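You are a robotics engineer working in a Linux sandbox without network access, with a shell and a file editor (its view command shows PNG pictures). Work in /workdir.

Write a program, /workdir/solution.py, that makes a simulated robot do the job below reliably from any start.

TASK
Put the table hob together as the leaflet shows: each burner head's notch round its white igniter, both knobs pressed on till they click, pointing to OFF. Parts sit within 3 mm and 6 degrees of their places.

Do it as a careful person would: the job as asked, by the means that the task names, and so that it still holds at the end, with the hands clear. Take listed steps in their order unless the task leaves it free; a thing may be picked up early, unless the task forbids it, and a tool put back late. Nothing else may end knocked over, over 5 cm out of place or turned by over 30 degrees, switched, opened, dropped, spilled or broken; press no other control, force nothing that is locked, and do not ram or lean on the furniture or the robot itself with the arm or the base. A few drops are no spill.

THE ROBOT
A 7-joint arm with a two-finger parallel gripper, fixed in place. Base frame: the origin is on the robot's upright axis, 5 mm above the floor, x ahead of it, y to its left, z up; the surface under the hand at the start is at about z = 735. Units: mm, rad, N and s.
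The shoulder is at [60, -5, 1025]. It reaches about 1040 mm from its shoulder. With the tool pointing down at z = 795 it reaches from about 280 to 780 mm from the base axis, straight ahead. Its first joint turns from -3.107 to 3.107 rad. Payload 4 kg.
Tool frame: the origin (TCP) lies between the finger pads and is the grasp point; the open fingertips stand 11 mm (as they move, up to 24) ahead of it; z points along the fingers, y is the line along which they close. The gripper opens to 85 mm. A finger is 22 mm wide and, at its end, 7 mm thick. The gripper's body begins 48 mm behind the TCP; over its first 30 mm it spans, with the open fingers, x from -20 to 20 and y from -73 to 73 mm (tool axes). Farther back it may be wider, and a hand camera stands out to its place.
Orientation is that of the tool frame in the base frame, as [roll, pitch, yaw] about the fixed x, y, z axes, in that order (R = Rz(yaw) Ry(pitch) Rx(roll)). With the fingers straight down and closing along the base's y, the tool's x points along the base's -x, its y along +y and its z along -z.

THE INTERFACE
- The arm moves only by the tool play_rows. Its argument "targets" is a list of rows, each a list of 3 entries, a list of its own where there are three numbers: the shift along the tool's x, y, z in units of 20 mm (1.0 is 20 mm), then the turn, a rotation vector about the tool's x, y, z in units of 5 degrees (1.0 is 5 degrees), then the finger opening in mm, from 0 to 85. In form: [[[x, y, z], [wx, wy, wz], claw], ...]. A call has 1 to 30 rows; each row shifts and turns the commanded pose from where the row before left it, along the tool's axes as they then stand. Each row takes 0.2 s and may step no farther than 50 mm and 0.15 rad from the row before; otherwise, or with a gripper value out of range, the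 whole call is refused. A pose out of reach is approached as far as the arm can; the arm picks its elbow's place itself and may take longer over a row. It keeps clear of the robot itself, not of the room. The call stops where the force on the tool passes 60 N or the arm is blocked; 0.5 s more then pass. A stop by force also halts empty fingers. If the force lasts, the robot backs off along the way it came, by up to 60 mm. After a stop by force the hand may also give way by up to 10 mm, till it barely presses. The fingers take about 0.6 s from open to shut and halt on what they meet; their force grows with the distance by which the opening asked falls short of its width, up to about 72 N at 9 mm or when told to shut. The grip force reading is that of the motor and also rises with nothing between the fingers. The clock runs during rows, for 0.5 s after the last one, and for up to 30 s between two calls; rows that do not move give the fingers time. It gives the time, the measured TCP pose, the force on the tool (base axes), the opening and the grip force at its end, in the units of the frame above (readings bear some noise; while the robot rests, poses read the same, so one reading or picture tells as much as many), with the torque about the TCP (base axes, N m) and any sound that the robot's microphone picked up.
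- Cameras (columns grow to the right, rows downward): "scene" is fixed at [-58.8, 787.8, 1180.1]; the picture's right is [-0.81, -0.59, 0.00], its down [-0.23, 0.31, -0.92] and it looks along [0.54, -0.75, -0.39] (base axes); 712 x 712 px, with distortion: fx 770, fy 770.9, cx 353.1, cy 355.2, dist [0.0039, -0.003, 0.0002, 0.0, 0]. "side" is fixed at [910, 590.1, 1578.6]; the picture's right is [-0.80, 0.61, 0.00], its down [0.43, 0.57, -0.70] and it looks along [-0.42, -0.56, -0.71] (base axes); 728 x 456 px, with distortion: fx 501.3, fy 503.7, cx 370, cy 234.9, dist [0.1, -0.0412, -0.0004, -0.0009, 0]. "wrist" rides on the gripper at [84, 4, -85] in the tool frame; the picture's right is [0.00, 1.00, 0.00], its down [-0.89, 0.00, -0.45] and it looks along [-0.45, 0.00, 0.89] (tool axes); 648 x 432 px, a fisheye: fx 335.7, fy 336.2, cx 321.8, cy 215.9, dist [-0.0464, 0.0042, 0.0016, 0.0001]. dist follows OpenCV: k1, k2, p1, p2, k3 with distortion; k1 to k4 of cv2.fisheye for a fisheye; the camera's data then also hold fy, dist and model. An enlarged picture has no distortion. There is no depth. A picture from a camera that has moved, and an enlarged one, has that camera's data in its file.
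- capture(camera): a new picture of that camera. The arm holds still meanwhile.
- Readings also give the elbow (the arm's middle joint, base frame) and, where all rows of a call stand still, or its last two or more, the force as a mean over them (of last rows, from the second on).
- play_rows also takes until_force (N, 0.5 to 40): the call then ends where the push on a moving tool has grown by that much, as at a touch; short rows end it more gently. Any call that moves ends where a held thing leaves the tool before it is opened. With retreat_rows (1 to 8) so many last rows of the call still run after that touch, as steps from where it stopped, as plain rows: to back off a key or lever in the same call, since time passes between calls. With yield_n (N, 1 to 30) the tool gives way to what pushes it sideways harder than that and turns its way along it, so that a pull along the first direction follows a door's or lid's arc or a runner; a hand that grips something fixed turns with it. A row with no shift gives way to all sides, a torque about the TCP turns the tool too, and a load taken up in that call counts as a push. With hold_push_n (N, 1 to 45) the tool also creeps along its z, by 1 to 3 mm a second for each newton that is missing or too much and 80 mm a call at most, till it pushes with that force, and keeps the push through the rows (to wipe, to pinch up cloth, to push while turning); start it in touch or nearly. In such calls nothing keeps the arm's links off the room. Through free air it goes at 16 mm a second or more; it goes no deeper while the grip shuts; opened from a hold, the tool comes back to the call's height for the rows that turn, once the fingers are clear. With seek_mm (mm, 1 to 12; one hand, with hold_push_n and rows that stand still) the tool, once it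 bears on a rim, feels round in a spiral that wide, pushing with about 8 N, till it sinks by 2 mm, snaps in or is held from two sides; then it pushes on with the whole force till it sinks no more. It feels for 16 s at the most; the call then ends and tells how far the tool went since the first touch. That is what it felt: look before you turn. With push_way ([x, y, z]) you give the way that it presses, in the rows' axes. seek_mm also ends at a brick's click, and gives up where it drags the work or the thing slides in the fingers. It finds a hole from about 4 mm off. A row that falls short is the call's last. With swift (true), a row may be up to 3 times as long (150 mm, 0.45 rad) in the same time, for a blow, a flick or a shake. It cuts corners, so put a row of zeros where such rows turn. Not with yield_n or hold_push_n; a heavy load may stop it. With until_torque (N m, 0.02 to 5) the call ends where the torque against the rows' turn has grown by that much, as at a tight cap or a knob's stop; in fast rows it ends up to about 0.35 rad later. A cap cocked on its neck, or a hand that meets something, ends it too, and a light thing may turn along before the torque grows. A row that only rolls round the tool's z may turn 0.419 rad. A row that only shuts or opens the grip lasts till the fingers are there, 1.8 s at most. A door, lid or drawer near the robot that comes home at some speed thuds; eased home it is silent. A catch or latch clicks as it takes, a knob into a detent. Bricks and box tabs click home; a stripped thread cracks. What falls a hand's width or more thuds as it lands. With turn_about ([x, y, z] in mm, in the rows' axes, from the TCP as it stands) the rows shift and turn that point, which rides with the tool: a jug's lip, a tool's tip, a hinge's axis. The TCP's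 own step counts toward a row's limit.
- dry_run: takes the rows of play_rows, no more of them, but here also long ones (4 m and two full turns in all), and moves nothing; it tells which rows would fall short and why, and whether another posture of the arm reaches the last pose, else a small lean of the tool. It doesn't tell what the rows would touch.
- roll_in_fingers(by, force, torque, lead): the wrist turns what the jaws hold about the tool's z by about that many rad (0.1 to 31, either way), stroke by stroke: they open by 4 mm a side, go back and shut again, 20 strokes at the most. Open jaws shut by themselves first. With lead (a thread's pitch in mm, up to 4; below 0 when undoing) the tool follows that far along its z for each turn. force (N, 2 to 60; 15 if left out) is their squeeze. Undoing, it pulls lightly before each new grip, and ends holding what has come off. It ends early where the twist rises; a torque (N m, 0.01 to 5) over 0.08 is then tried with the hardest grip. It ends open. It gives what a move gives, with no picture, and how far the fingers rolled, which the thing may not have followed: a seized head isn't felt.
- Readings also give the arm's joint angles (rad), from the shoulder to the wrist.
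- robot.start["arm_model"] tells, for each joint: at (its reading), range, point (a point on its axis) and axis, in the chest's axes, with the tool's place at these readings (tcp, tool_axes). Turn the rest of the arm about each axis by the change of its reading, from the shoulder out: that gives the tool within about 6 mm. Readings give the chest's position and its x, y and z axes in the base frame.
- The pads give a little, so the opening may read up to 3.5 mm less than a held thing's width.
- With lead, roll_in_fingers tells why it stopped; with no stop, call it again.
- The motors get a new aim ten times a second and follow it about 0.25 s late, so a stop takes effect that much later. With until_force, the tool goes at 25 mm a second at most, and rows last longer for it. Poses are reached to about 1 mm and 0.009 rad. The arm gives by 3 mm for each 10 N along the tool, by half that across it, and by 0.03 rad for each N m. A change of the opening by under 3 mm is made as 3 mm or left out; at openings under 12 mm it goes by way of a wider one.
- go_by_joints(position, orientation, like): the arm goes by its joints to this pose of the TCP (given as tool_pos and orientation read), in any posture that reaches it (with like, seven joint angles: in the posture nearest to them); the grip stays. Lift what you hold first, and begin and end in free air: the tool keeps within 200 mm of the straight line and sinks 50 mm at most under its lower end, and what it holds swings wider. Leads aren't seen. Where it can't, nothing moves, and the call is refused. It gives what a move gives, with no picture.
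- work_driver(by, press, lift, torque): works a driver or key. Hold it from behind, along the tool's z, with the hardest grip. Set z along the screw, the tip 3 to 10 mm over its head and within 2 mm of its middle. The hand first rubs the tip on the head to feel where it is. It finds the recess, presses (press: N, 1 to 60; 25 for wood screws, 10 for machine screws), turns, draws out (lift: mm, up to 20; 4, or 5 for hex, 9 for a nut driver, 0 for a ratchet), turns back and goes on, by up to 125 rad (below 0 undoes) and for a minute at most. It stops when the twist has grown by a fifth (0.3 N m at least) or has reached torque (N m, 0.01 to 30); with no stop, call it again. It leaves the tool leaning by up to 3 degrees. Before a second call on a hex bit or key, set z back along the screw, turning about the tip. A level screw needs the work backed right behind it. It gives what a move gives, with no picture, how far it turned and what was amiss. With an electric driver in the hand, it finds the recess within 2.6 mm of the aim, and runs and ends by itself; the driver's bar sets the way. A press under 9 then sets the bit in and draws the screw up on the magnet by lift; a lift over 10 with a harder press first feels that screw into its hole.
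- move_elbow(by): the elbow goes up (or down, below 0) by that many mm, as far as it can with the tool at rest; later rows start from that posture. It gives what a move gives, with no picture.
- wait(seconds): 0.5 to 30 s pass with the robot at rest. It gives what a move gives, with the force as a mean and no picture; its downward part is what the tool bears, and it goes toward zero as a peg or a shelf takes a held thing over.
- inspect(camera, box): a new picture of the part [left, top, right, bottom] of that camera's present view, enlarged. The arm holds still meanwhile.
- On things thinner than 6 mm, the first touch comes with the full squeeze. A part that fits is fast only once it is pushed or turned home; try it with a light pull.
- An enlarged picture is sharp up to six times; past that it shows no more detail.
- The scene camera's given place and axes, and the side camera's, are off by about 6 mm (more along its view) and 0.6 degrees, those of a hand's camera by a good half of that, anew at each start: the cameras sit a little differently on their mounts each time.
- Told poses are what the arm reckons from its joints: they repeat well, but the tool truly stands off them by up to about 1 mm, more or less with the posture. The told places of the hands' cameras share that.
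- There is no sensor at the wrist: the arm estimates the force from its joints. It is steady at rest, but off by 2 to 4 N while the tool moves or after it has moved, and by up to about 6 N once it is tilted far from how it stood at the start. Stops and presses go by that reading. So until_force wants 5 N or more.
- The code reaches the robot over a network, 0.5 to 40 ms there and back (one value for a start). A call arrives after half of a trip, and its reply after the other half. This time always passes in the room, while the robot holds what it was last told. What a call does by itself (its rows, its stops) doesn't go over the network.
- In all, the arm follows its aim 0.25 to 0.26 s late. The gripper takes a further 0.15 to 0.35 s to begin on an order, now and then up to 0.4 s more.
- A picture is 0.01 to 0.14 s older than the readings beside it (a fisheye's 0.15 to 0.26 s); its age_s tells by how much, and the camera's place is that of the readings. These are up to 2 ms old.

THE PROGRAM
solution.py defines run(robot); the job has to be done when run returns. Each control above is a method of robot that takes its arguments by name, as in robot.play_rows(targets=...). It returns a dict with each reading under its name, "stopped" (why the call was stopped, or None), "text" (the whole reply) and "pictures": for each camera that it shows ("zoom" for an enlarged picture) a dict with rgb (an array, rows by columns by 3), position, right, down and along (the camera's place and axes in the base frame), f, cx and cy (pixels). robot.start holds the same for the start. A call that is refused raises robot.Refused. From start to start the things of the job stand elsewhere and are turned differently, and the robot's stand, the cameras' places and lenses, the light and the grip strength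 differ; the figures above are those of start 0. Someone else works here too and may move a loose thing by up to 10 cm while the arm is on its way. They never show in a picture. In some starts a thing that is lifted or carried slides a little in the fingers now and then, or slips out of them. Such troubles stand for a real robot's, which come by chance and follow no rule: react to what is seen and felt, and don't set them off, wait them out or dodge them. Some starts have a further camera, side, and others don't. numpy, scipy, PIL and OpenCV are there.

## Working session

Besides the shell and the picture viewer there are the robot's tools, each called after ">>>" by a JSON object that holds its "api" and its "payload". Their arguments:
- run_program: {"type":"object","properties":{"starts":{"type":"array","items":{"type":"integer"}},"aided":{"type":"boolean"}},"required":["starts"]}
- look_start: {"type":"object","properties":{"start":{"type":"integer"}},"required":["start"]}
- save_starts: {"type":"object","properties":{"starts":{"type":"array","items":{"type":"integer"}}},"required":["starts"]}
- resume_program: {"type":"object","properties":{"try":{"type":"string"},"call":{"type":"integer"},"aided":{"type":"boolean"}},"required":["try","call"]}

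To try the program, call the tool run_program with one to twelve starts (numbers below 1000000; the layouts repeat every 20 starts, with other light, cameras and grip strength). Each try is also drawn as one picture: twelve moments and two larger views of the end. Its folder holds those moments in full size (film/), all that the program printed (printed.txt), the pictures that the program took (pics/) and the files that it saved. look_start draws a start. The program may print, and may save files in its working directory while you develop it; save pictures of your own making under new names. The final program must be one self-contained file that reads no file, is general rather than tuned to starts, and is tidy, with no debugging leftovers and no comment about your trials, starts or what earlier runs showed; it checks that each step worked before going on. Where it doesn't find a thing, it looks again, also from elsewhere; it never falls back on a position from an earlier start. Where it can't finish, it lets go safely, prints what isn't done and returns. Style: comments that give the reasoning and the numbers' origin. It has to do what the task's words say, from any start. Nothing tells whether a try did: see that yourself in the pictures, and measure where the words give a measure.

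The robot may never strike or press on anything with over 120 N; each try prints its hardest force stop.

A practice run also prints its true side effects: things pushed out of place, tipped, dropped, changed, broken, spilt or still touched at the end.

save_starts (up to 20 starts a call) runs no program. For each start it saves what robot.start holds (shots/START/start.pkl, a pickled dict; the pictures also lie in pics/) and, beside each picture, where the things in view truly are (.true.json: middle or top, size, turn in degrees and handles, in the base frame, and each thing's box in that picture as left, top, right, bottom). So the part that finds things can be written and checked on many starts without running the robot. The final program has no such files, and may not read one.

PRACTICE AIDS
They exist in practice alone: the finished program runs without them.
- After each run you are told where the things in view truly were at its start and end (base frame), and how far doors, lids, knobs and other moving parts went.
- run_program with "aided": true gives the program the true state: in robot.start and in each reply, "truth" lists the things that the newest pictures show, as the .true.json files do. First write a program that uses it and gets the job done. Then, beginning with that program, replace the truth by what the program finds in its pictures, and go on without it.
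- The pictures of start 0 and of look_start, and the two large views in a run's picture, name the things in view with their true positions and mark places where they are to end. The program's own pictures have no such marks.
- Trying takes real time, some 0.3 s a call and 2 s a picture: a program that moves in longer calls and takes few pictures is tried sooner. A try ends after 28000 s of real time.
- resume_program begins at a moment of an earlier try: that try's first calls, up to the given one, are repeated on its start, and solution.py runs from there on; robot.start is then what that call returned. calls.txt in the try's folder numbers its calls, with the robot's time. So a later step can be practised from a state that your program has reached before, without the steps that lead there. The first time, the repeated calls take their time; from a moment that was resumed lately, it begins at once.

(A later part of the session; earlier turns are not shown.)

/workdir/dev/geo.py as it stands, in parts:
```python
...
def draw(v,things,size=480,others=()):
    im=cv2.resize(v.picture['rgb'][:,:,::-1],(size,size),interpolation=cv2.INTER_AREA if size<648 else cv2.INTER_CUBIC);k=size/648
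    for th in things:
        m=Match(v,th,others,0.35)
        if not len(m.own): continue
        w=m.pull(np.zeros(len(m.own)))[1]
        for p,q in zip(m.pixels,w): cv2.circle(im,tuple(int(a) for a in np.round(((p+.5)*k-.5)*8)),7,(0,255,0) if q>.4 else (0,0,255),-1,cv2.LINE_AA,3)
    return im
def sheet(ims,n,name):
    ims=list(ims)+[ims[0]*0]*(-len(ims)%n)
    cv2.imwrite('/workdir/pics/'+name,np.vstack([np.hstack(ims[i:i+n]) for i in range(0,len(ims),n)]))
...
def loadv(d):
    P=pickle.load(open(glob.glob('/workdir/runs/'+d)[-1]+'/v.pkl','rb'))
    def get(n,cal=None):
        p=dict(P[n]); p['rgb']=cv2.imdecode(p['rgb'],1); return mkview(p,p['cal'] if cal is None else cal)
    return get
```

>>> {"api": "run_program", "payload": {"starts": [40,41,42,43,44,45,46,47,48,49]}}

```text
start 40: the program ran to its end; ended at 931 s after 555 calls; force stops 0; side effects: none; picture: runs/017_start40/film.png
truly, at the start (base frame, mm): table hob middle [451.0, -24.0, 773.0], turned -74.0 degrees; drip dish middle [341.0, 349.0, 751.0], turned 176.0 degrees; large burner head middle [529.0, 224.0, 756.0], turned -141.0 degrees; large burner cap middle [461.0, 237.0, 749.0], turned 108.0 degrees; pan support middle [536.0, 404.0, 770.0], turned -132.0 degrees; drip dish middle [388.0, -435.0, 751.0], turned 163.0 degrees; small burner head middle [733.0, -307.0, 747.0], turned -117.0 degrees; small burner cap middle [473.0, -300.0, 749.0], turned 91.0 degrees; pan support middle [563.0, -433.0, 770.0], turned 125.0 degrees; hob knob middle [321.0, 184.0, 755.0], turned 147.0 degrees; hob knob middle [367.0, -292.0, 755.0], turned 54.0 degrees; parts board middle [492.0, -353.0, 739.0], turned -81.0 degrees; table hob leaflet middle [806.0, -9.0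, 865.0], turned -86.0 degrees
truly, at the end (base frame, mm): table hob middle [451.0, -24.0, 773.0], turned -74.0 degrees; drip dish middle [446.0, 59.0, 796.0], turned 147.0 degrees; large burner head middle [445.0, 58.0, 808.0], turned -74.0 degrees; large burner cap middle [445.0, 58.0, 820.0], turned 79.0 degrees; pan support middle [446.0, 59.0, 815.0], turned -74.0 degrees; drip dish middle [489.0, -97.0, 796.0], turned -180.0 degrees; small burner head middle [490.0, -98.0, 808.0], turned -75.0 degrees; small burner cap middle [490.0, -98.0, 820.0], turned 62.0 degrees; pan support middle [489.0, -98.0, 815.0], turned -164.0 degrees; hob knob middle [359.0, -12.0, 803.0], turned -74.0 degrees; hob knob middle [379.0, -83.0, 803.0], turned -74.0 degrees
right drip dish: the part is no longer where it was
The hob is put together.

start 41: the program ran to its end; ended at 895 s after 567 calls; force stops 0; side effects: none; picture: runs/017_start41/film.png
truly, at the start (base frame, mm): table hob middle [502.0, 255.0, 783.0], turned -45.0 degrees; drip dish middle [118.0, 489.0, 756.0], turned 164.0 degrees; large burner head middle [349.0, 540.0, 762.0], turned -44.0 degrees; large burner cap middle [299.0, 431.0, 754.0], turned -143.0 degrees; pan support middle [254.0, 642.0, 776.0], turned 75.0 degrees; drip dish middle [721.0, -143.0, 756.0], turned -161.0 degrees; small burner head middle [696.0, 119.0, 762.0], turned -61.0 degrees; small burner cap middle [546.0, -59.0, 754.0], turned -162.0 degrees; pan support middle [792.0, 15.0, 778.0], turned -165.0 degrees; hob knob middle [192.0, 328.0, 761.0], turned -173.0 degrees; hob knob middle [648.0, 39.0, 761.0], turned 76.0 degrees; parts board middle [723.0, -12.0, 744.0], turned -44.0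 degrees
truly, at the end (base frame, mm): table hob middle [502.0, 255.0, 783.0], turned -45.0 degrees; drip dish middle [448.0, 333.0, 810.0], turned 121.0 degrees; large burner head middle [447.0, 334.0, 825.0], turned -45.0 degrees; large burner cap middle [447.0, 334.0, 838.0], turned -142.0 degrees; pan support middle [448.0, 334.0, 833.0], turned -45.0 degrees; drip dish middle [583.0, 202.0, 810.0], turned -117.0 degrees; small burner head middle [583.0, 202.0, 825.0], turned -44.0 degrees; small burner cap middle [582.0, 202.0, 838.0], turned -161.0 degrees; pan support middle [583.0, 204.0, 833.0], turned -134.0 degrees; hob knob middle [401.0, 214.0, 819.0], turned -44.0 degrees; hob knob middle [462.0, 153.0, 819.0], turned -45.0 degrees; table hob leaflet middle [738.0, 414.0, 863.0], turned -44.0 degrees
The hob is put together.

start 42: the program ran to its end; ended at 1035 s after 617 calls; force stops 0; side effects: none; picture: runs/017_start42/film.png
truly, at the start (base frame, mm): table hob middle [425.0, 311.0, 790.0], turned -53.0 degrees; drip dish middle [35.0, 542.0, 765.0], turned 28.0 degrees; large burner head middle [309.0, 565.0, 770.0], turned 163.0 degrees; large burner cap middle [204.0, 477.0, 763.0], turned 159.0 degrees; pan support middle [211.0, 699.0, 783.0], turned 62.0 degrees; drip dish middle [670.0, -75.0, 765.0], turned -123.0 degrees; small burner head middle [691.0, 229.0, 770.0], turned -68.0 degrees; small burner cap middle [517.0, 21.0, 761.0], turned -3.0 degrees; pan support middle [797.0, 79.0, 785.0], turned -94.0 degrees; hob knob middle [174.0, 415.0, 770.0], turned 168.0 degrees; hob knob middle [609.0, 72.0, 770.0], turned -12.0 degrees
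truly, at the end (base frame, mm): table hob middle [425.0, 311.0, 790.0], turned -53.0 degrees; drip dish middle [387.0, 392.0, 814.0], turned -24.0 degrees; large burner head middle [387.0, 391.0, 828.0], turned -53.0 degrees; large burner cap middle [387.0, 391.0, 840.0], turned 151.0 degrees; pan support middle [386.0, 392.0, 835.0], turned 37.0 degrees; drip dish middle [493.0, 253.0, 814.0], turned -85.0 degrees; small burner head middle [492.0, 253.0, 828.0], turned -53.0 degrees; small burner cap middle [493.0, 253.0, 840.0], turned -101.0 degrees; pan support middle [493.0, 253.0, 835.0], turned -143.0 degrees; hob knob middle [329.0, 287.0, 822.0], turned -53.0 degrees; hob knob middle [377.0, 224.0, 822.0], turned -53.0 degrees
right knob: the arm was stopped (stopped in row 3: the held thing left the tool; the commanded pose is now the measured one)
The hob is put together.

start 43: the program ran to its end; ended at 846 s after 535 calls; force stops 0; side effects: none; picture: runs/017_start43/film.png
truly, at the start (base frame, mm): table hob middle [498.0, 136.0, 788.0], turned -48.0 degrees; drip dish middle [197.0, 371.0, 765.0], turned -82.0 degrees; large burner head middle [443.0, 424.0, 770.0], turned -6.0 degrees; large burner cap middle [355.0, 367.0, 763.0], turned -108.0 degrees; pan support middle [303.0, 534.0, 785.0], turned -102.0 degrees; drip dish middle [664.0, -240.0, 765.0], turned 100.0 degrees; small burner head middle [720.0, 7.0, 770.0], turned -84.0 degrees; small burner cap middle [626.0, -97.0, 763.0], turned 142.0 degrees; pan support middle [833.0, -106.0, 785.0], turned -92.0 degrees; hob knob middle [260.0, 201.0, 761.0], turned 25.0 degrees; hob knob middle [614.0, -147.0, 770.0], turned -111.0 degrees; table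 hob leaflet middle [785.0, 276.0, 878.0], turned -61.0 degrees
truly, at the end (base frame, mm): table hob middle [498.0, 136.0, 788.0], turned -48.0 degrees; drip dish middle [453.0, 212.0, 813.0], turned -130.0 degrees; large burner head middle [454.0, 213.0, 826.0], turned -48.0 degrees; large burner cap middle [454.0, 212.0, 839.0], turned -66.0 degrees; pan support middle [453.0, 212.0, 833.0], turned -138.0 degrees; drip dish middle [569.0, 85.0, 813.0], turned 96.0 degrees; small burner head middle [569.0, 84.0, 826.0], turned -48.0 degrees; small burner cap middle [570.0, 84.0, 839.0], turned -177.0 degrees; pan support middle [569.0, 85.0, 833.0], turned 42.0 degrees; hob knob middle [404.0, 105.0, 821.0], turned -48.0 degrees; hob knob middle [457.0, 47.0, 821.0], turned -48.0 degrees
The hob is put together.

start 44: the program ran to its end; ended at 1279 s after 735 calls; force stops 0; side effects: none; picture: runs/017_start44/film.png
truly, at the start (base frame, mm): table hob middle [496.0, 302.0, 784.0], turned -47.0 degrees; drip dish middle [117.0, 499.0, 757.0], turned 30.0 degrees; large burner head middle [378.0, 612.0, 763.0], turned -147.0 degrees; large burner cap middle [301.0, 512.0, 756.0], turned 137.0 degrees; pan support middle [197.0, 693.0, 779.0], turned 45.0 degrees; drip dish middle [741.0, -38.0, 757.0], turned 148.0 degrees; small burner head middle [755.0, 133.0, 763.0], turned -93.0 degrees; small burner cap middle [557.0, 9.0, 756.0], turned -71.0 degrees; pan support middle [905.0, 84.0, 778.0], turned 44.0 degrees; hob knob middle [190.0, 417.0, 763.0], turned -10.0 degrees; hob knob middle [565.0, 66.0, 763.0], turned 157.0 degrees; parts board middle [238.0, 548.0, 746.0], turned -38.0 degrees
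truly, at the end (base frame, mm): table hob middle [496.0, 302.0, 784.0], turned -47.0 degrees; drip dish middle [448.0, 381.0, 809.0], turned -17.0 degrees; large burner head middle [448.0, 380.0, 823.0], turned -47.0 degrees; large burner cap middle [448.0, 381.0, 836.0], turned 46.0 degrees; pan support middle [447.0, 382.0, 831.0], turned 43.0 degrees; drip dish middle [572.0, 248.0, 809.0], turned 148.0 degrees; small burner head middle [571.0, 248.0, 823.0], turned -47.0 degrees; small burner cap middle [572.0, 248.0, 836.0], turned -74.0 degrees; pan support middle [572.0, 248.0, 831.0], turned 133.0 degrees; hob knob middle [398.0, 266.0, 818.0], turned -47.0 degrees; hob knob middle [455.0, 206.0, 818.0], turned -47.0 degrees
small burner head: the arm was stopped (stopped in row 3: the held thing left the tool; the commanded pose is now the measured one)
small burner head: the arm was stopped (stopped in row 4: the held thing left the tool; the commanded pose is now the measured one)
left knob: the part is no longer where it was
The hob is put together.

start 45: the program ran to its end; ended at 918 s after 559 calls; force stops 0; side effects: none; picture: runs/017_start45/film.png
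truly, at the start (base frame, mm): table hob middle [459.0, 218.0, 786.0], turned -46.0 degrees; drip dish middle [113.0, 493.0, 761.0], turned -15.0 degrees; large burner head middle [391.0, 523.0, 767.0], turned 20.0 degrees; large burner cap middle [294.0, 418.0, 759.0], turned -2.0 degrees; pan support middle [273.0, 645.0, 782.0], turned -37.0 degrees; drip dish middle [659.0, -191.0, 761.0], turned 34.0 degrees; small burner head middle [723.0, 138.0, 767.0], turned 69.0 degrees; small burner cap middle [576.0, 2.0, 759.0], turned -40.0 degrees; pan support middle [757.0, -23.0, 782.0], turned -18.0 degrees; hob knob middle [177.0, 364.0, 766.0], turned -119.0 degrees; hob knob middle [574.0, -152.0, 766.0], turned -41.0 degrees; parts board middle [244.0, 497.0, 749.0], turned -53.0 degrees; table hob leaflet middle [696.0, 451.0, 877.0], turned -52.0 degrees
truly, at the end (base frame, mm): table hob middle [459.0, 218.0, 786.0], turned -46.0 degrees; drip dish middle [410.0, 293.0, 811.0], turned -61.0 degrees; large burner head middle [410.0, 294.0, 825.0], turned -46.0 degrees; large burner cap middle [410.0, 293.0, 838.0], turned -2.0 degrees; pan support middle [409.0, 294.0, 832.0], turned -136.0 degrees; drip dish middle [533.0, 167.0, 811.0], turned 35.0 degrees; small burner head middle [533.0, 168.0, 825.0], turned -45.0 degrees; small burner cap middle [533.0, 168.0, 838.0], turned 94.0 degrees; pan support middle [533.0, 167.0, 832.0], turned 44.0 degrees; hob knob middle [364.0, 182.0, 820.0], turned -46.0 degrees; hob knob middle [420.0, 124.0, 820.0], turned -46.0 degrees
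large burner cap: the part is no longer where it was
The hob is put together.

start 46: the program ran to its end; ended at 1060 s after 627 calls; force stops 0; side effects: none; picture: runs/017_start46/film.png
truly, at the start (base frame, mm): table hob middle [522.0, -24.0, 785.0], turned -105.0 degrees; drip dish middle [489.0, 349.0, 762.0], turned 70.0 degrees; large burner head middle [688.0, 220.0, 767.0], turned 158.0 degrees; large burner cap middle [554.0, 236.0, 760.0], turned 4.0 degrees; pan support middle [628.0, 367.0, 782.0], turned -143.0 degrees; drip dish middle [386.0, -395.0, 762.0], turned -52.0 degrees; small burner head middle [600.0, -332.0, 767.0], turned 147.0 degrees; small burner cap middle [532.0, -295.0, 760.0], turned -164.0 degrees; pan support middle [646.0, -490.0, 779.0], turned 75.0 degrees; hob knob middle [412.0, 255.0, 767.0], turned -139.0 degrees; hob knob middle [397.0, -291.0, 767.0], turned 159.0 degrees; parts board middle [503.0, -372.0, 751.0], turned -97.0 degrees
truly, at the end (base frame, mm): table hob middle [522.0, -24.0, 785.0], turned -105.0 degrees; drip dish middle [561.0, 51.0, 809.0], turned 55.0 degrees; large burner head middle [560.0, 51.0, 821.0], turned -105.0 degrees; large burner cap middle [560.0, 51.0, 833.0], turned -14.0 degrees; pan support middle [563.0, 51.0, 828.0], turned 165.0 degrees; drip dish middle [518.0, -108.0, 809.0], turned -23.0 degrees; small burner head middle [518.0, -108.0, 821.0], turned -105.0 degrees; small burner cap middle [518.0, -108.0, 833.0], turned -134.0 degrees; pan support middle [517.0, -108.0, 828.0], turned 165.0 degrees; hob knob middle [429.0, -38.0, 816.0], turned -105.0 degrees; hob knob middle [448.0, 35.0, 816.0], turned -105.0 degrees
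large burner cap: the arm was stopped (stopped in row 3: the held thing left the tool; the commanded pose is now the measured one)
The hob is put together.

start 47: the program ran to its end; ended at 932 s after 568 calls; force stops 0; side effects: none; picture: runs/017_start47/film.png
truly, at the start (base frame, mm): table hob middle [442.0, 319.0, 789.0], turned -40.0 degrees; drip dish middle [32.0, 544.0, 764.0], turned 97.0 degrees; large burner head middle [322.0, 608.0, 770.0], turned -103.0 degrees; large burner cap middle [288.0, 509.0, 763.0], turned -131.0 degrees; pan support middle [213.0, 655.0, 785.0], turned 164.0 degrees; drip dish middle [697.0, -55.0, 765.0], turned -179.0 degrees; small burner head middle [697.0, 257.0, 770.0], turned 19.0 degrees; small burner cap middle [529.0, 29.0, 763.0], turned 109.0 degrees; pan support middle [850.0, 123.0, 783.0], turned 112.0 degrees; hob knob middle [170.0, 434.0, 770.0], turned -62.0 degrees; hob knob middle [785.0, 37.0, 770.0], turned 84.0 degrees; parts board middle [206.0, 567.0, 754.0], turned -42.0 degrees
truly, at the end (base frame, mm): table hob middle [442.0, 319.0, 789.0], turned -40.0 degrees; drip dish middle [389.0, 387.0, 813.0], turned 101.0 degrees; large burner head middle [388.0, 387.0, 826.0], turned -40.0 degrees; large burner cap middle [389.0, 387.0, 838.0], turned -125.0 degrees; pan support middle [389.0, 387.0, 833.0], turned 141.0 degrees; drip dish middle [519.0, 278.0, 813.0], turned -174.0 degrees; small burner head middle [518.0, 278.0, 826.0], turned -40.0 degrees; small burner cap middle [519.0, 278.0, 838.0], turned 114.0 degrees; pan support middle [519.0, 278.0, 833.0], turned -130.0 degrees; hob knob middle [415.0, 226.0, 821.0], turned -40.0 degrees;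 hob knob middle [356.0, 275.0, 821.0], turned -40.0 degrees
The hob is put together.

start 48: the program ran to its end; ended at 877 s after 548 calls; force stops 0; side effects: none; picture: runs/017_start48/film.png
truly, at the start (base frame, mm): table hob middle [505.0, 105.0, 769.0], turned -57.0 degrees; drip dish middle [184.0, 508.0, 745.0], turned -149.0 degrees; large burner head middle [509.0, 460.0, 743.0], turned -160.0 degrees; large burner cap middle [299.0, 362.0, 744.0], turned 33.0 degrees; pan support middle [356.0, 599.0, 764.0], turned -167.0 degrees; drip dish middle [706.0, -286.0, 745.0], turned -86.0 degrees; small burner head middle [766.0, -34.0, 751.0], turned 92.0 degrees; small burner cap middle [592.0, -199.0, 744.0], turned -39.0 degrees; pan support middle [871.0, -124.0, 764.0], turned -122.0 degrees; hob knob middle [239.0, 306.0, 750.0], turned 10.0 degrees; hob knob middle [573.0, -132.0, 750.0], turned -118.0 degrees; parts board middle [723.0, -147.0, 734.0], turned -54.0 degrees
truly, at the end (base frame, mm): table hob middle [505.0, 105.0, 769.0], turned -57.0 degrees; drip dish middle [474.0, 185.0, 793.0], turned 155.0 degrees; large burner head middle [474.0, 186.0, 806.0], turned -57.0 degrees; large burner cap middle [475.0, 186.0, 818.0], turned -25.0 degrees; pan support middle [475.0, 185.0, 813.0], turned -147.0 degrees; drip dish middle [566.0, 43.0, 793.0], turned -98.0 degrees; small burner head middle [566.0, 43.0, 806.0], turned -57.0 degrees; small burner cap middle [566.0, 43.0, 818.0], turned 40.0 degrees; pan support middle [566.0, 43.0, 813.0], turned -57.0 degrees; hob knob middle [452.0, 24.0, 801.0], turned -57.0 degrees; hob knob middle [410.0, 89.0, 801.0], turned -57.0 degrees
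The hob is put together.

start 49: the program ran to its end; ended at 844 s after 521 calls; force stops 0; side effects: none; picture: runs/017_start49/film.png
truly, at the start (base frame, mm): table hob middle [544.0, 108.0, 773.0], turned -62.0 degrees; drip dish middle [220.0, 370.0, 747.0], turned 178.0 degrees; large burner head middle [472.0, 390.0, 753.0], turned 68.0 degrees; large burner cap middle [363.0, 318.0, 745.0], turned -86.0 degrees; pan support middle [385.0, 545.0, 766.0], turned -170.0 degrees; drip dish middle [654.0, -339.0, 747.0], turned -18.0 degrees; small burner head middle [758.0, -83.0, 753.0], turned 34.0 degrees; small burner cap middle [577.0, -216.0, 745.0], turned 47.0 degrees; pan support middle [821.0, -205.0, 769.0], turned -179.0 degrees; hob knob middle [255.0, 218.0, 752.0], turned 2.0 degrees; hob knob middle [610.0, -137.0, 752.0], turned 174.0 degrees; parts board middle [333.0, 385.0, 735.0], turned -59.0 degrees; table hob leaflet middle [836.0, 186.0, 862.0], turned -51.0 degrees
truly, at the end (base frame, mm): table hob middle [544.0, 108.0, 773.0], turned -62.0 degrees; drip dish middle [518.0, 197.0, 799.0], turned 118.0 degrees; large burner head middle [518.0, 197.0, 813.0], turned -62.0 degrees; large burner cap middle [518.0, 197.0, 826.0], turned -58.0 degrees; pan support middle [518.0, 196.0, 821.0], turned 118.0 degrees; drip dish middle [603.0, 37.0, 799.0], turned 8.0 degrees; small burner head middle [604.0, 36.0, 813.0], turned -62.0 degrees; small burner cap middle [604.0, 36.0, 826.0], turned -15.0 degrees; pan support middle [604.0, 37.0, 821.0], turned -62.0 degrees; hob knob middle [439.0, 99.0, 807.0], turned -62.0 degrees; hob knob middle [478.0, 26.0, 807.0], turned -62.0 degrees; table hob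 leaflet middle [836.0, 186.0, 862.0], turned -51.0 degrees
The hob is put together.
```

```bash
cd /workdir/dev; python3 rep.py 017 | cut -c1-200; awk '/== left pan/,/== right pan/' ../runs/017_start46/log.txt | cut -c1-150; grep seated ../runs/017_start46/log.txt
```

```text
## 017_start40 ['end 1286 n 14 seat max 1.4 low [1.9, 2.3] crowd 6.0 tw 8 loca 0.81@41 pick 0.62@67 in_h 0.72@3 foll 0.53@93 mark 0.54@94
    45 !! right drip dish: the part is no longer where it was
## 017_start41 ['end 1197 n 14 seat max 2.4 low [2.4, 2.2] crowd 7.3 tw 0 loca 0.85@28 pick 0.62@21 in_h 0.61@66 foll 0.43@59 mark 0.58@92
## 017_start42 ['end 1343 n 14 seat max 1.2 low [2.2, 2.1] crowd 5.5 tw 0 loca 0.81@36 pick 0.62@62 in_h 0.56@65 foll 0.48@91 mark 0.52@96 hunt 0.85@85
    287 !! right knob: the arm was stopped (stopped in row 3: the held thing left the tool; the commanded pose is now the measured on
    291   HUNT v111 call 518 t=1173 [567.5  43.4 921.2]
    294   FOUND hob knob [598.4  70.3 770.2] y-11 t0.2 hobxyz [301.1 -28.1 -37.4]
## 017_start43 ['end 1190 n 14 seat max 1.2 low [2.6, 2.2] crowd 6.1 tw 0 loca 0.78@36 pick 0.64@54 in_h 0.63@59 foll 0.47@88 mark 0.47@91
## 017_start44 ['end 1603 n 14 seat max 2.6 low [2.0, 11.9] crowd 5.1 tw 2 loca 0.5@10 pick 0.66@68 in_h 0.62@71 foll 0.46@103 mark 0.48@110 hunt 0.79@34
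    120 !! small burner head: the arm was stopped (stopped in row 3: the held thing left the tool; the commanded pose is now the meas
    125   HUNT v52 call 218 t=673 [714.9  94.8 885.6]
    134   FOUND small burner head [711.   94.8 763.7] y-92 t0.1 hobxyz [289.8  -2.4 -36.7]
    152 !! small burner head: the arm was stopped (stopped in row 4: the held thing left the tool; the commanded pose is now the meas
    157   HUNT v65 call 293 t=877 [710.3  94.9 886.2]
    164   FOUND small burner head [712.6  95.7 763.9] y-92 t0.1 hobxyz [290.2  -0.9 -36.5]
    324 !! left knob: the part is no longer where it was
## 017_start45 ['end 1252 n 14 seat max 1.3 low [11.3] crowd 5.3 tw 0 loca 0.82@27 pick 0.62@68 in_h 0.61@53 foll 0.46@46 mark 0.6@95
    132 !! large burner cap: the part is no longer where it was
## 017_start46 ['end 1401 n 14 seat max 2.3 low [10.1, 10.9] crowd 5.9 tw 2 loca 0.85@27 pick 0.64@61 in_h 0.71@74 foll 0.53@91 mark 0.56@96 hunt 0.94@42
    147 !! large burner cap: the arm was stopped (stopped in row 3: the held thing left the tool; the commanded pose is now the measu
    151   HUNT v61 call 270 t=821 [553.4 235.9 872.7]
    155   FOUND large burner cap [554.8 231.6 759.8] y171 t0.3 hobxyz [-273.1  -57.6  -45.4]
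## 017_start47 ['end 1264 n 14 seat max 1.1 low [2.3, 1.7] crowd 5.7 tw 0 loca 0.47@64 pick 0.64@66 in_h 0.71@68 foll 0.5@78 mark 0.6@94
## 017_start48 ['end 1191 n 14 seat max 1.3 low [1.8, 2.0] crowd 6.3 tw 0 loca 0.68@63 pick 0.64@64 in_h 0.74@31 foll 0.5@90 mark 0.62@70
## 017_start49 ['end 1144 n 14 seat max 1.6 low [2.4, 1.9] crowd 5.1 tw 2 loca 0.74@36 pick 0.56@62 in_h 0.61@59 foll 0.41@88 mark 0.52@53
== left pan support call 402 t=1052
  add pan support [628.3 366.8 782. ] y37 t0.1
  plan w7 pitch 11 roll 1.1 0.7 strain 0.1 0.0 crowd 0.0 0.7
    #410 play_rows {} z=928.5 F=[0.3, -3.6, 0.4] w=20.7 g=0.1  
    #414 play_rows {'until_force': 15} z=847.6 F=[-2.2, -2.8, 0.8] w=20.7 g=0.1  
  see[pick] ov61 v88 a=0.64 pan support [628.3 366.9 781.6] y37 t0.1
  see[pick] ov62 v89 a=0.67 pan support [628.3 366.9 781.6] y37 t0.1
    #417 play_rows {'until_force': 15} z=839.7 F=[-1.1, -2.8, 1.7] w=20.7 g=0.1  
    #419 play_rows {'until_force': 10} z=820.4 F=[-2.6, -4.2, 0.0] w=20.7 g=0.1  
    #421 play_rows {'until_force': 10} z=820.7 F=[-2.4, -4.2, 0.5] w=20.7 g=0.1  
    #423 play_rows {} z=820.7 F=[-2.0, -3.7, 0.0] w=7.8 g=48.8  
  see[in_hand] ov63 v90 a=0.77 pan support [629.  367.2 805.7] y37 t0.3
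  slid(part frame) [ 0.9  0.1 -0.2 -0.3 -0.3  0.1]
    #432 play_rows {'until_force': 15} z=925.3 F=[-0.8, -1.5, -2.9] w=7.8 g=48.8  
  see[in_hand] ov64 v91 a=0.74 pan support [561.1  50.8 886.5] y-15 t0.4
  slid(part frame) [-0.1  0.1 -0.4  0.1  0.1 -0.1]
  see[follow_hob] ov65 v93 a=0.58 table hob [541.2 -28.1 812.6] y-105 t0.1
  hob moved True [-1.4  1.4 -0.  -0.   0.   0. ]
  goal shift [-0.5 -0.5]
    #437 play_rows {'until_force': 15} z=889.7 F=[0.9, -1.7, -1.2] w=7.8 g=49.1  
  see[in_hand] ov66 v94 a=0.74 pan support [561.6  50.4 850.4] y-15 t0.1
  slid(part frame) [-0.   0.1  0.1  0.  -0.   0. ]
    #442 play_rows {'until_force': 9} z=867.1 F=[-0.4, -4.0, -1.7] w=7.8 g=48.9  
  lowered [ 0.7  0.1  0.9 -0.2 -0.  -0.1]
    #444 play_rows {} z=866.2 F=[-1.1, -3.4, 0.0] w=21.8 g=0.2  
  see[mark_fitted] ov67 v95 a=0.61 pan support [563.2  50.7 828.4] y-105 t0.1
  see[mark_fitted] ov68 v95 a=0.62 pan support [563.1  50.8 828.4] y-105 t0.2
  seated True left pan support [ 0.2  0.5 -0.2 -0.  -0.   0.2]
== right pan support call 447 t=1115
  seated True left drip dish [ 0.4  0.8 -0.1 -0.   0.   0. ]
  seated True right drip dish [-0.3  0.  -0.2 -0.   0.   0. ]
  seated True large burner head [ 0.4 -0.6 -0.4 -0.   0.   0.2]
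  seated True small burner head [-0.2 -0.  -0.2  0.  -0.   0.1]
  seated True large burner cap [ 0.3 -0.2 -0.  -0.   0.   0. ]
  seated True small burner cap [-0.2  0.3  0.2 -0.   0.   0. ]
  seated True left pan support [ 0.2  0.5 -0.2 -0.  -0.   0.2]
  seated True right pan support [-0.3 -0.5  0.2 -0.   0.   0.7]
  seated True left knob [ 0.4 -0.4 -0.1  0.   0.   0.2]
  seated True right knob [ 1.  -0.2  0.  -0.   0.   0.3]
  seated True left pan support [-0.3  2.2  0.4  0.  -0.   0.1]
  seated True right pan support [-0.1 -0.6  0.3  0.   0.   0.6]
  seated True left knob [ 0.3 -0.3  0.2 -0.   0.   0.5]
  seated True right knob [ 0.5 -0.2  0.3 -0.   0.  -0. ]
```

View /workdir/runs/017_start46/film.png

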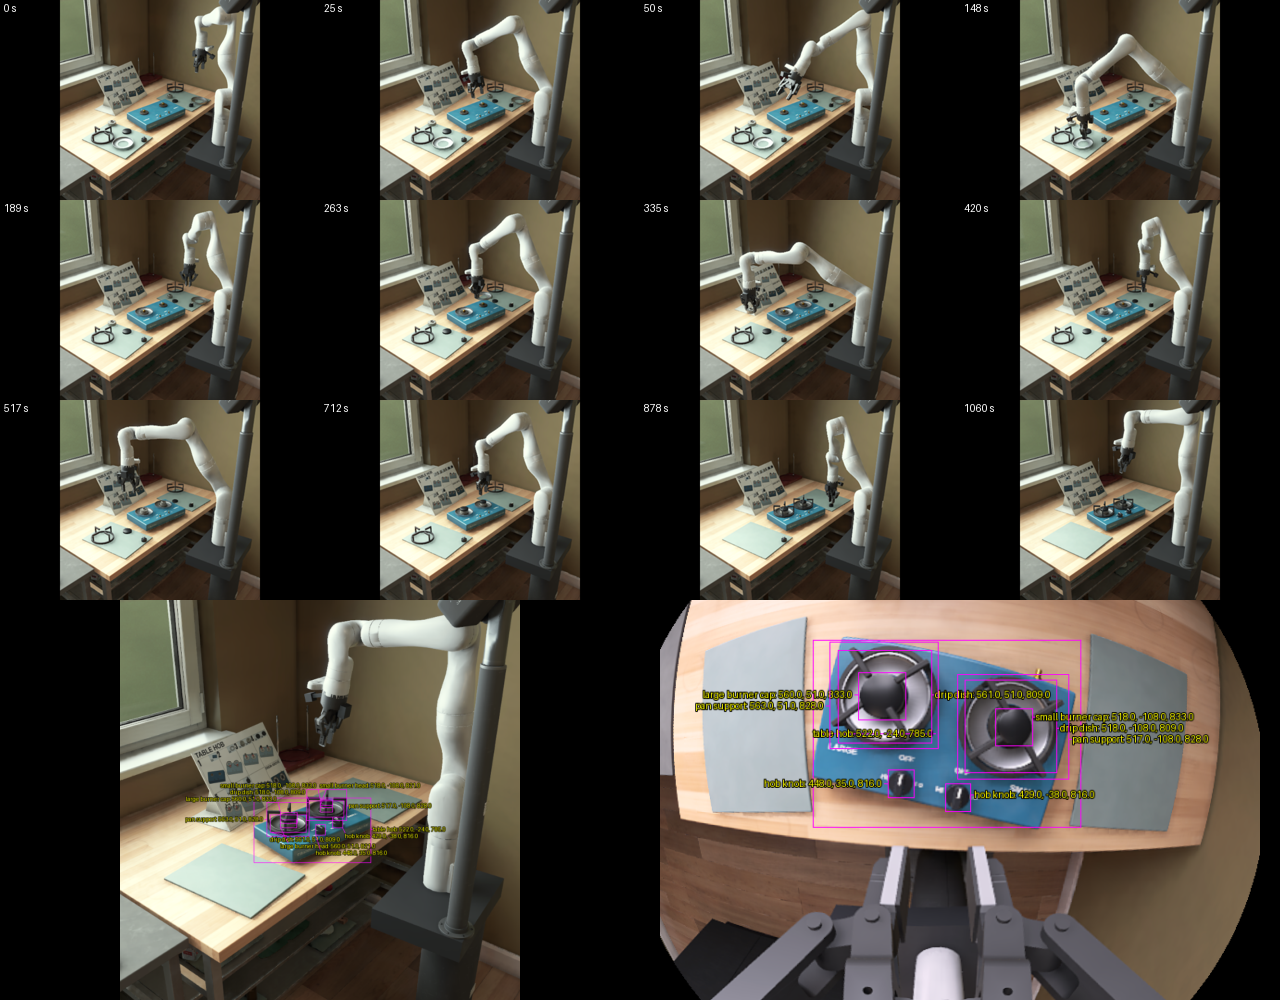

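```bash
cd /workdir/dev; grep 'follow_hob' ../runs/017_start46/log.txt | cut -c1-80; for s in 41 44 49; do grep seated ../runs/017_start$s/log.txt | tail -8 | cut -c14-; done; grep 'follow_hob' ../runs/017_start44/log.txt | cut -c1-80;  cat > t24.py <<'E'
from geo import *
from p6_job import *
g=loadv('017_start46'); d='/workdir/runs/017_start46/'
sheet([draw(g(92),[]),cv2.imread(d+'ov065.jpg'),cv2.imread(d+'ov066.jpg'),cv2.imread(d+'ov067.jpg')],2,'o.jpg')
E
python3 t24.py
```

```text
  see[follow_hob] ov5 v26 a=0.71 table hob [539.7 -28.1 812.6] y-105 t0.1
  see[follow_hob] ov14 v35 a=0.70 table hob [539.7 -28.8 812.6] y-105 t0.1
  see[follow_hob] ov23 v44 a=0.60 table hob [539.5 -28.2 812.6] y-105 t0.1
  see[follow_hob] ov32 v53 a=0.68 table hob [539.3 -29.2 812.6] y-105 t0.1
  see[follow_hob] ov41 v60 a=0.57 table hob [539.6 -28.5 812.6] y-105 t0.1
  see[follow_hob] ov48 v75 a=0.57 table hob [539.5 -28.2 812.6] y-105 t0.1
  see[follow_hob] ov57 v84 a=0.59 table hob [539.5 -29.1 812.6] y-105 t0.1
  see[follow_hob] ov65 v93 a=0.58 table hob [541.2 -28.1 812.6] y-105 t0.1
  see[follow_hob] ov73 v102 a=0.56 table hob [539.2 -28.8 812.6] y-105 t0.1
  see[follow_hob] ov82 v111 a=0.64 table hob [539.2 -28.4 812.6] y-105 t0.1
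  see[follow_hob] ov91 v124 a=0.53 table hob [539.3 -28.2 812.6] y-105 t0.1
  see[follow_hob] ov95 v127 a=0.55 table hob [539.4 -28.2 812.6] y-105 t0.1
 left pan support [ 0.2 -0.9 -0.3  0.   0.  -0.1]
 right pan support [-1.3  1.8  0.1  0.  -0.   0.4]
 left knob [-0.2  0.1  0.7  0.   0.   0.2]
 right knob [-0.1  0.2  0.7  0.   0.  -0.3]
 left pan support [ 1.9  0.7 -0.3  0.   0.  -0.1]
 right pan support [-0.3  2.4  0.1  0.   0.   0.4]
 left knob [1.1 0.7 0.2 0.  0.  0.5]
 right knob [ 1.3  0.6  0.2  0.   0.  -0.4]
 left pan support [-0.9  0.6 -0.3 -0.  -0.   0.1]
 right pan support [ 0.3  0.1 -0.4 -0.  -0.  -0.2]
 left knob [-0.  -0.4  0.5  0.  -0.  -0.1]
 right knob [ 0.3 -0.3  0.5 -0.  -0.  -0.4]
 left pan support [-1.3  2.2  0.4 -0.  -0.   0.2]
 right pan support [ 0.3  0.9  0.2 -0.  -0.  -0.2]
 left knob [-0.1  0.7  0.1 -0.  -0.   0.1]
 right knob [ 0.1  0.7  0.2 -0.  -0.  -0.2]
 left pan support [ 0.8  0.2  0.2 -0.  -0.  -0.1]
 right pan support [-0.   1.   0.1  0.  -0.   0. ]
 left knob [-0.2 -0.5  0.3  0.  -0.   0.1]
 right knob [ 0.3 -0.4  0.5  0.  -0.   0.3]
 left pan support [ 1.5 -0.4  0.2  0.  -0.   0. ]
 right pan support [ 0.4 -0.   0.4  0.  -0.   0.2]
 left knob [ 0.4 -1.3  0.3  0.  -0.   0.3]
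 right knob [ 0.6 -1.4  0.4 -0.  -0.   0. ]
  see[follow_hob] ov5 v26 a=0.64 table hob [509.3 313.6 813.5] y-47 t0.1
  see[follow_hob] ov16 v35 a=0.59 table hob [509.6 313.7 813.5] y-47 t0.1
  see[follow_hob] ov25 v44 a=0.61 table hob [509.4 313.6 813.5] y-47 t0.1
  see[follow_hob] ov33 v51 a=0.57 table hob [509.4 313.7 813.5] y-47 t0.1
  see[follow_hob] ov39 v64 a=0.56 table hob [509.6 313.8 813.5] y-47 t0.1
  see[follow_hob] ov46 v79 a=0.61 table hob [509.7 313.6 813.5] y-47 t0.1
  see[follow_hob] ov55 v88 a=0.60 table hob [509.4 313.5 813.5] y-47 t0.1
  see[follow_hob] ov64 v101 a=0.60 table hob [509.7 313.6 813.5] y-47 t0.1
  see[follow_hob] ov72 v110 a=0.54 table hob [509.  314.2 813.5] y-47 t0.1
  see[follow_hob] ov80 v119 a=0.54 table hob [509.5 313.7 813.5] y-47 t0.1
  see[follow_hob] ov87 v125 a=0.56 table hob [509.4 313.7 813.5] y-47 t0.1
  see[follow_hob] ov94 v133 a=0.60 table hob [509.8 313.4 813.5] y-47 t0.1
  see[follow_hob] ov103 v142 a=0.46 table hob [509.6 313.5 813.5] y-47 t0.1
  see[follow_hob] ov107 v145 a=0.47 table hob [509.  312.9 813.5] y-47 t0.1
```

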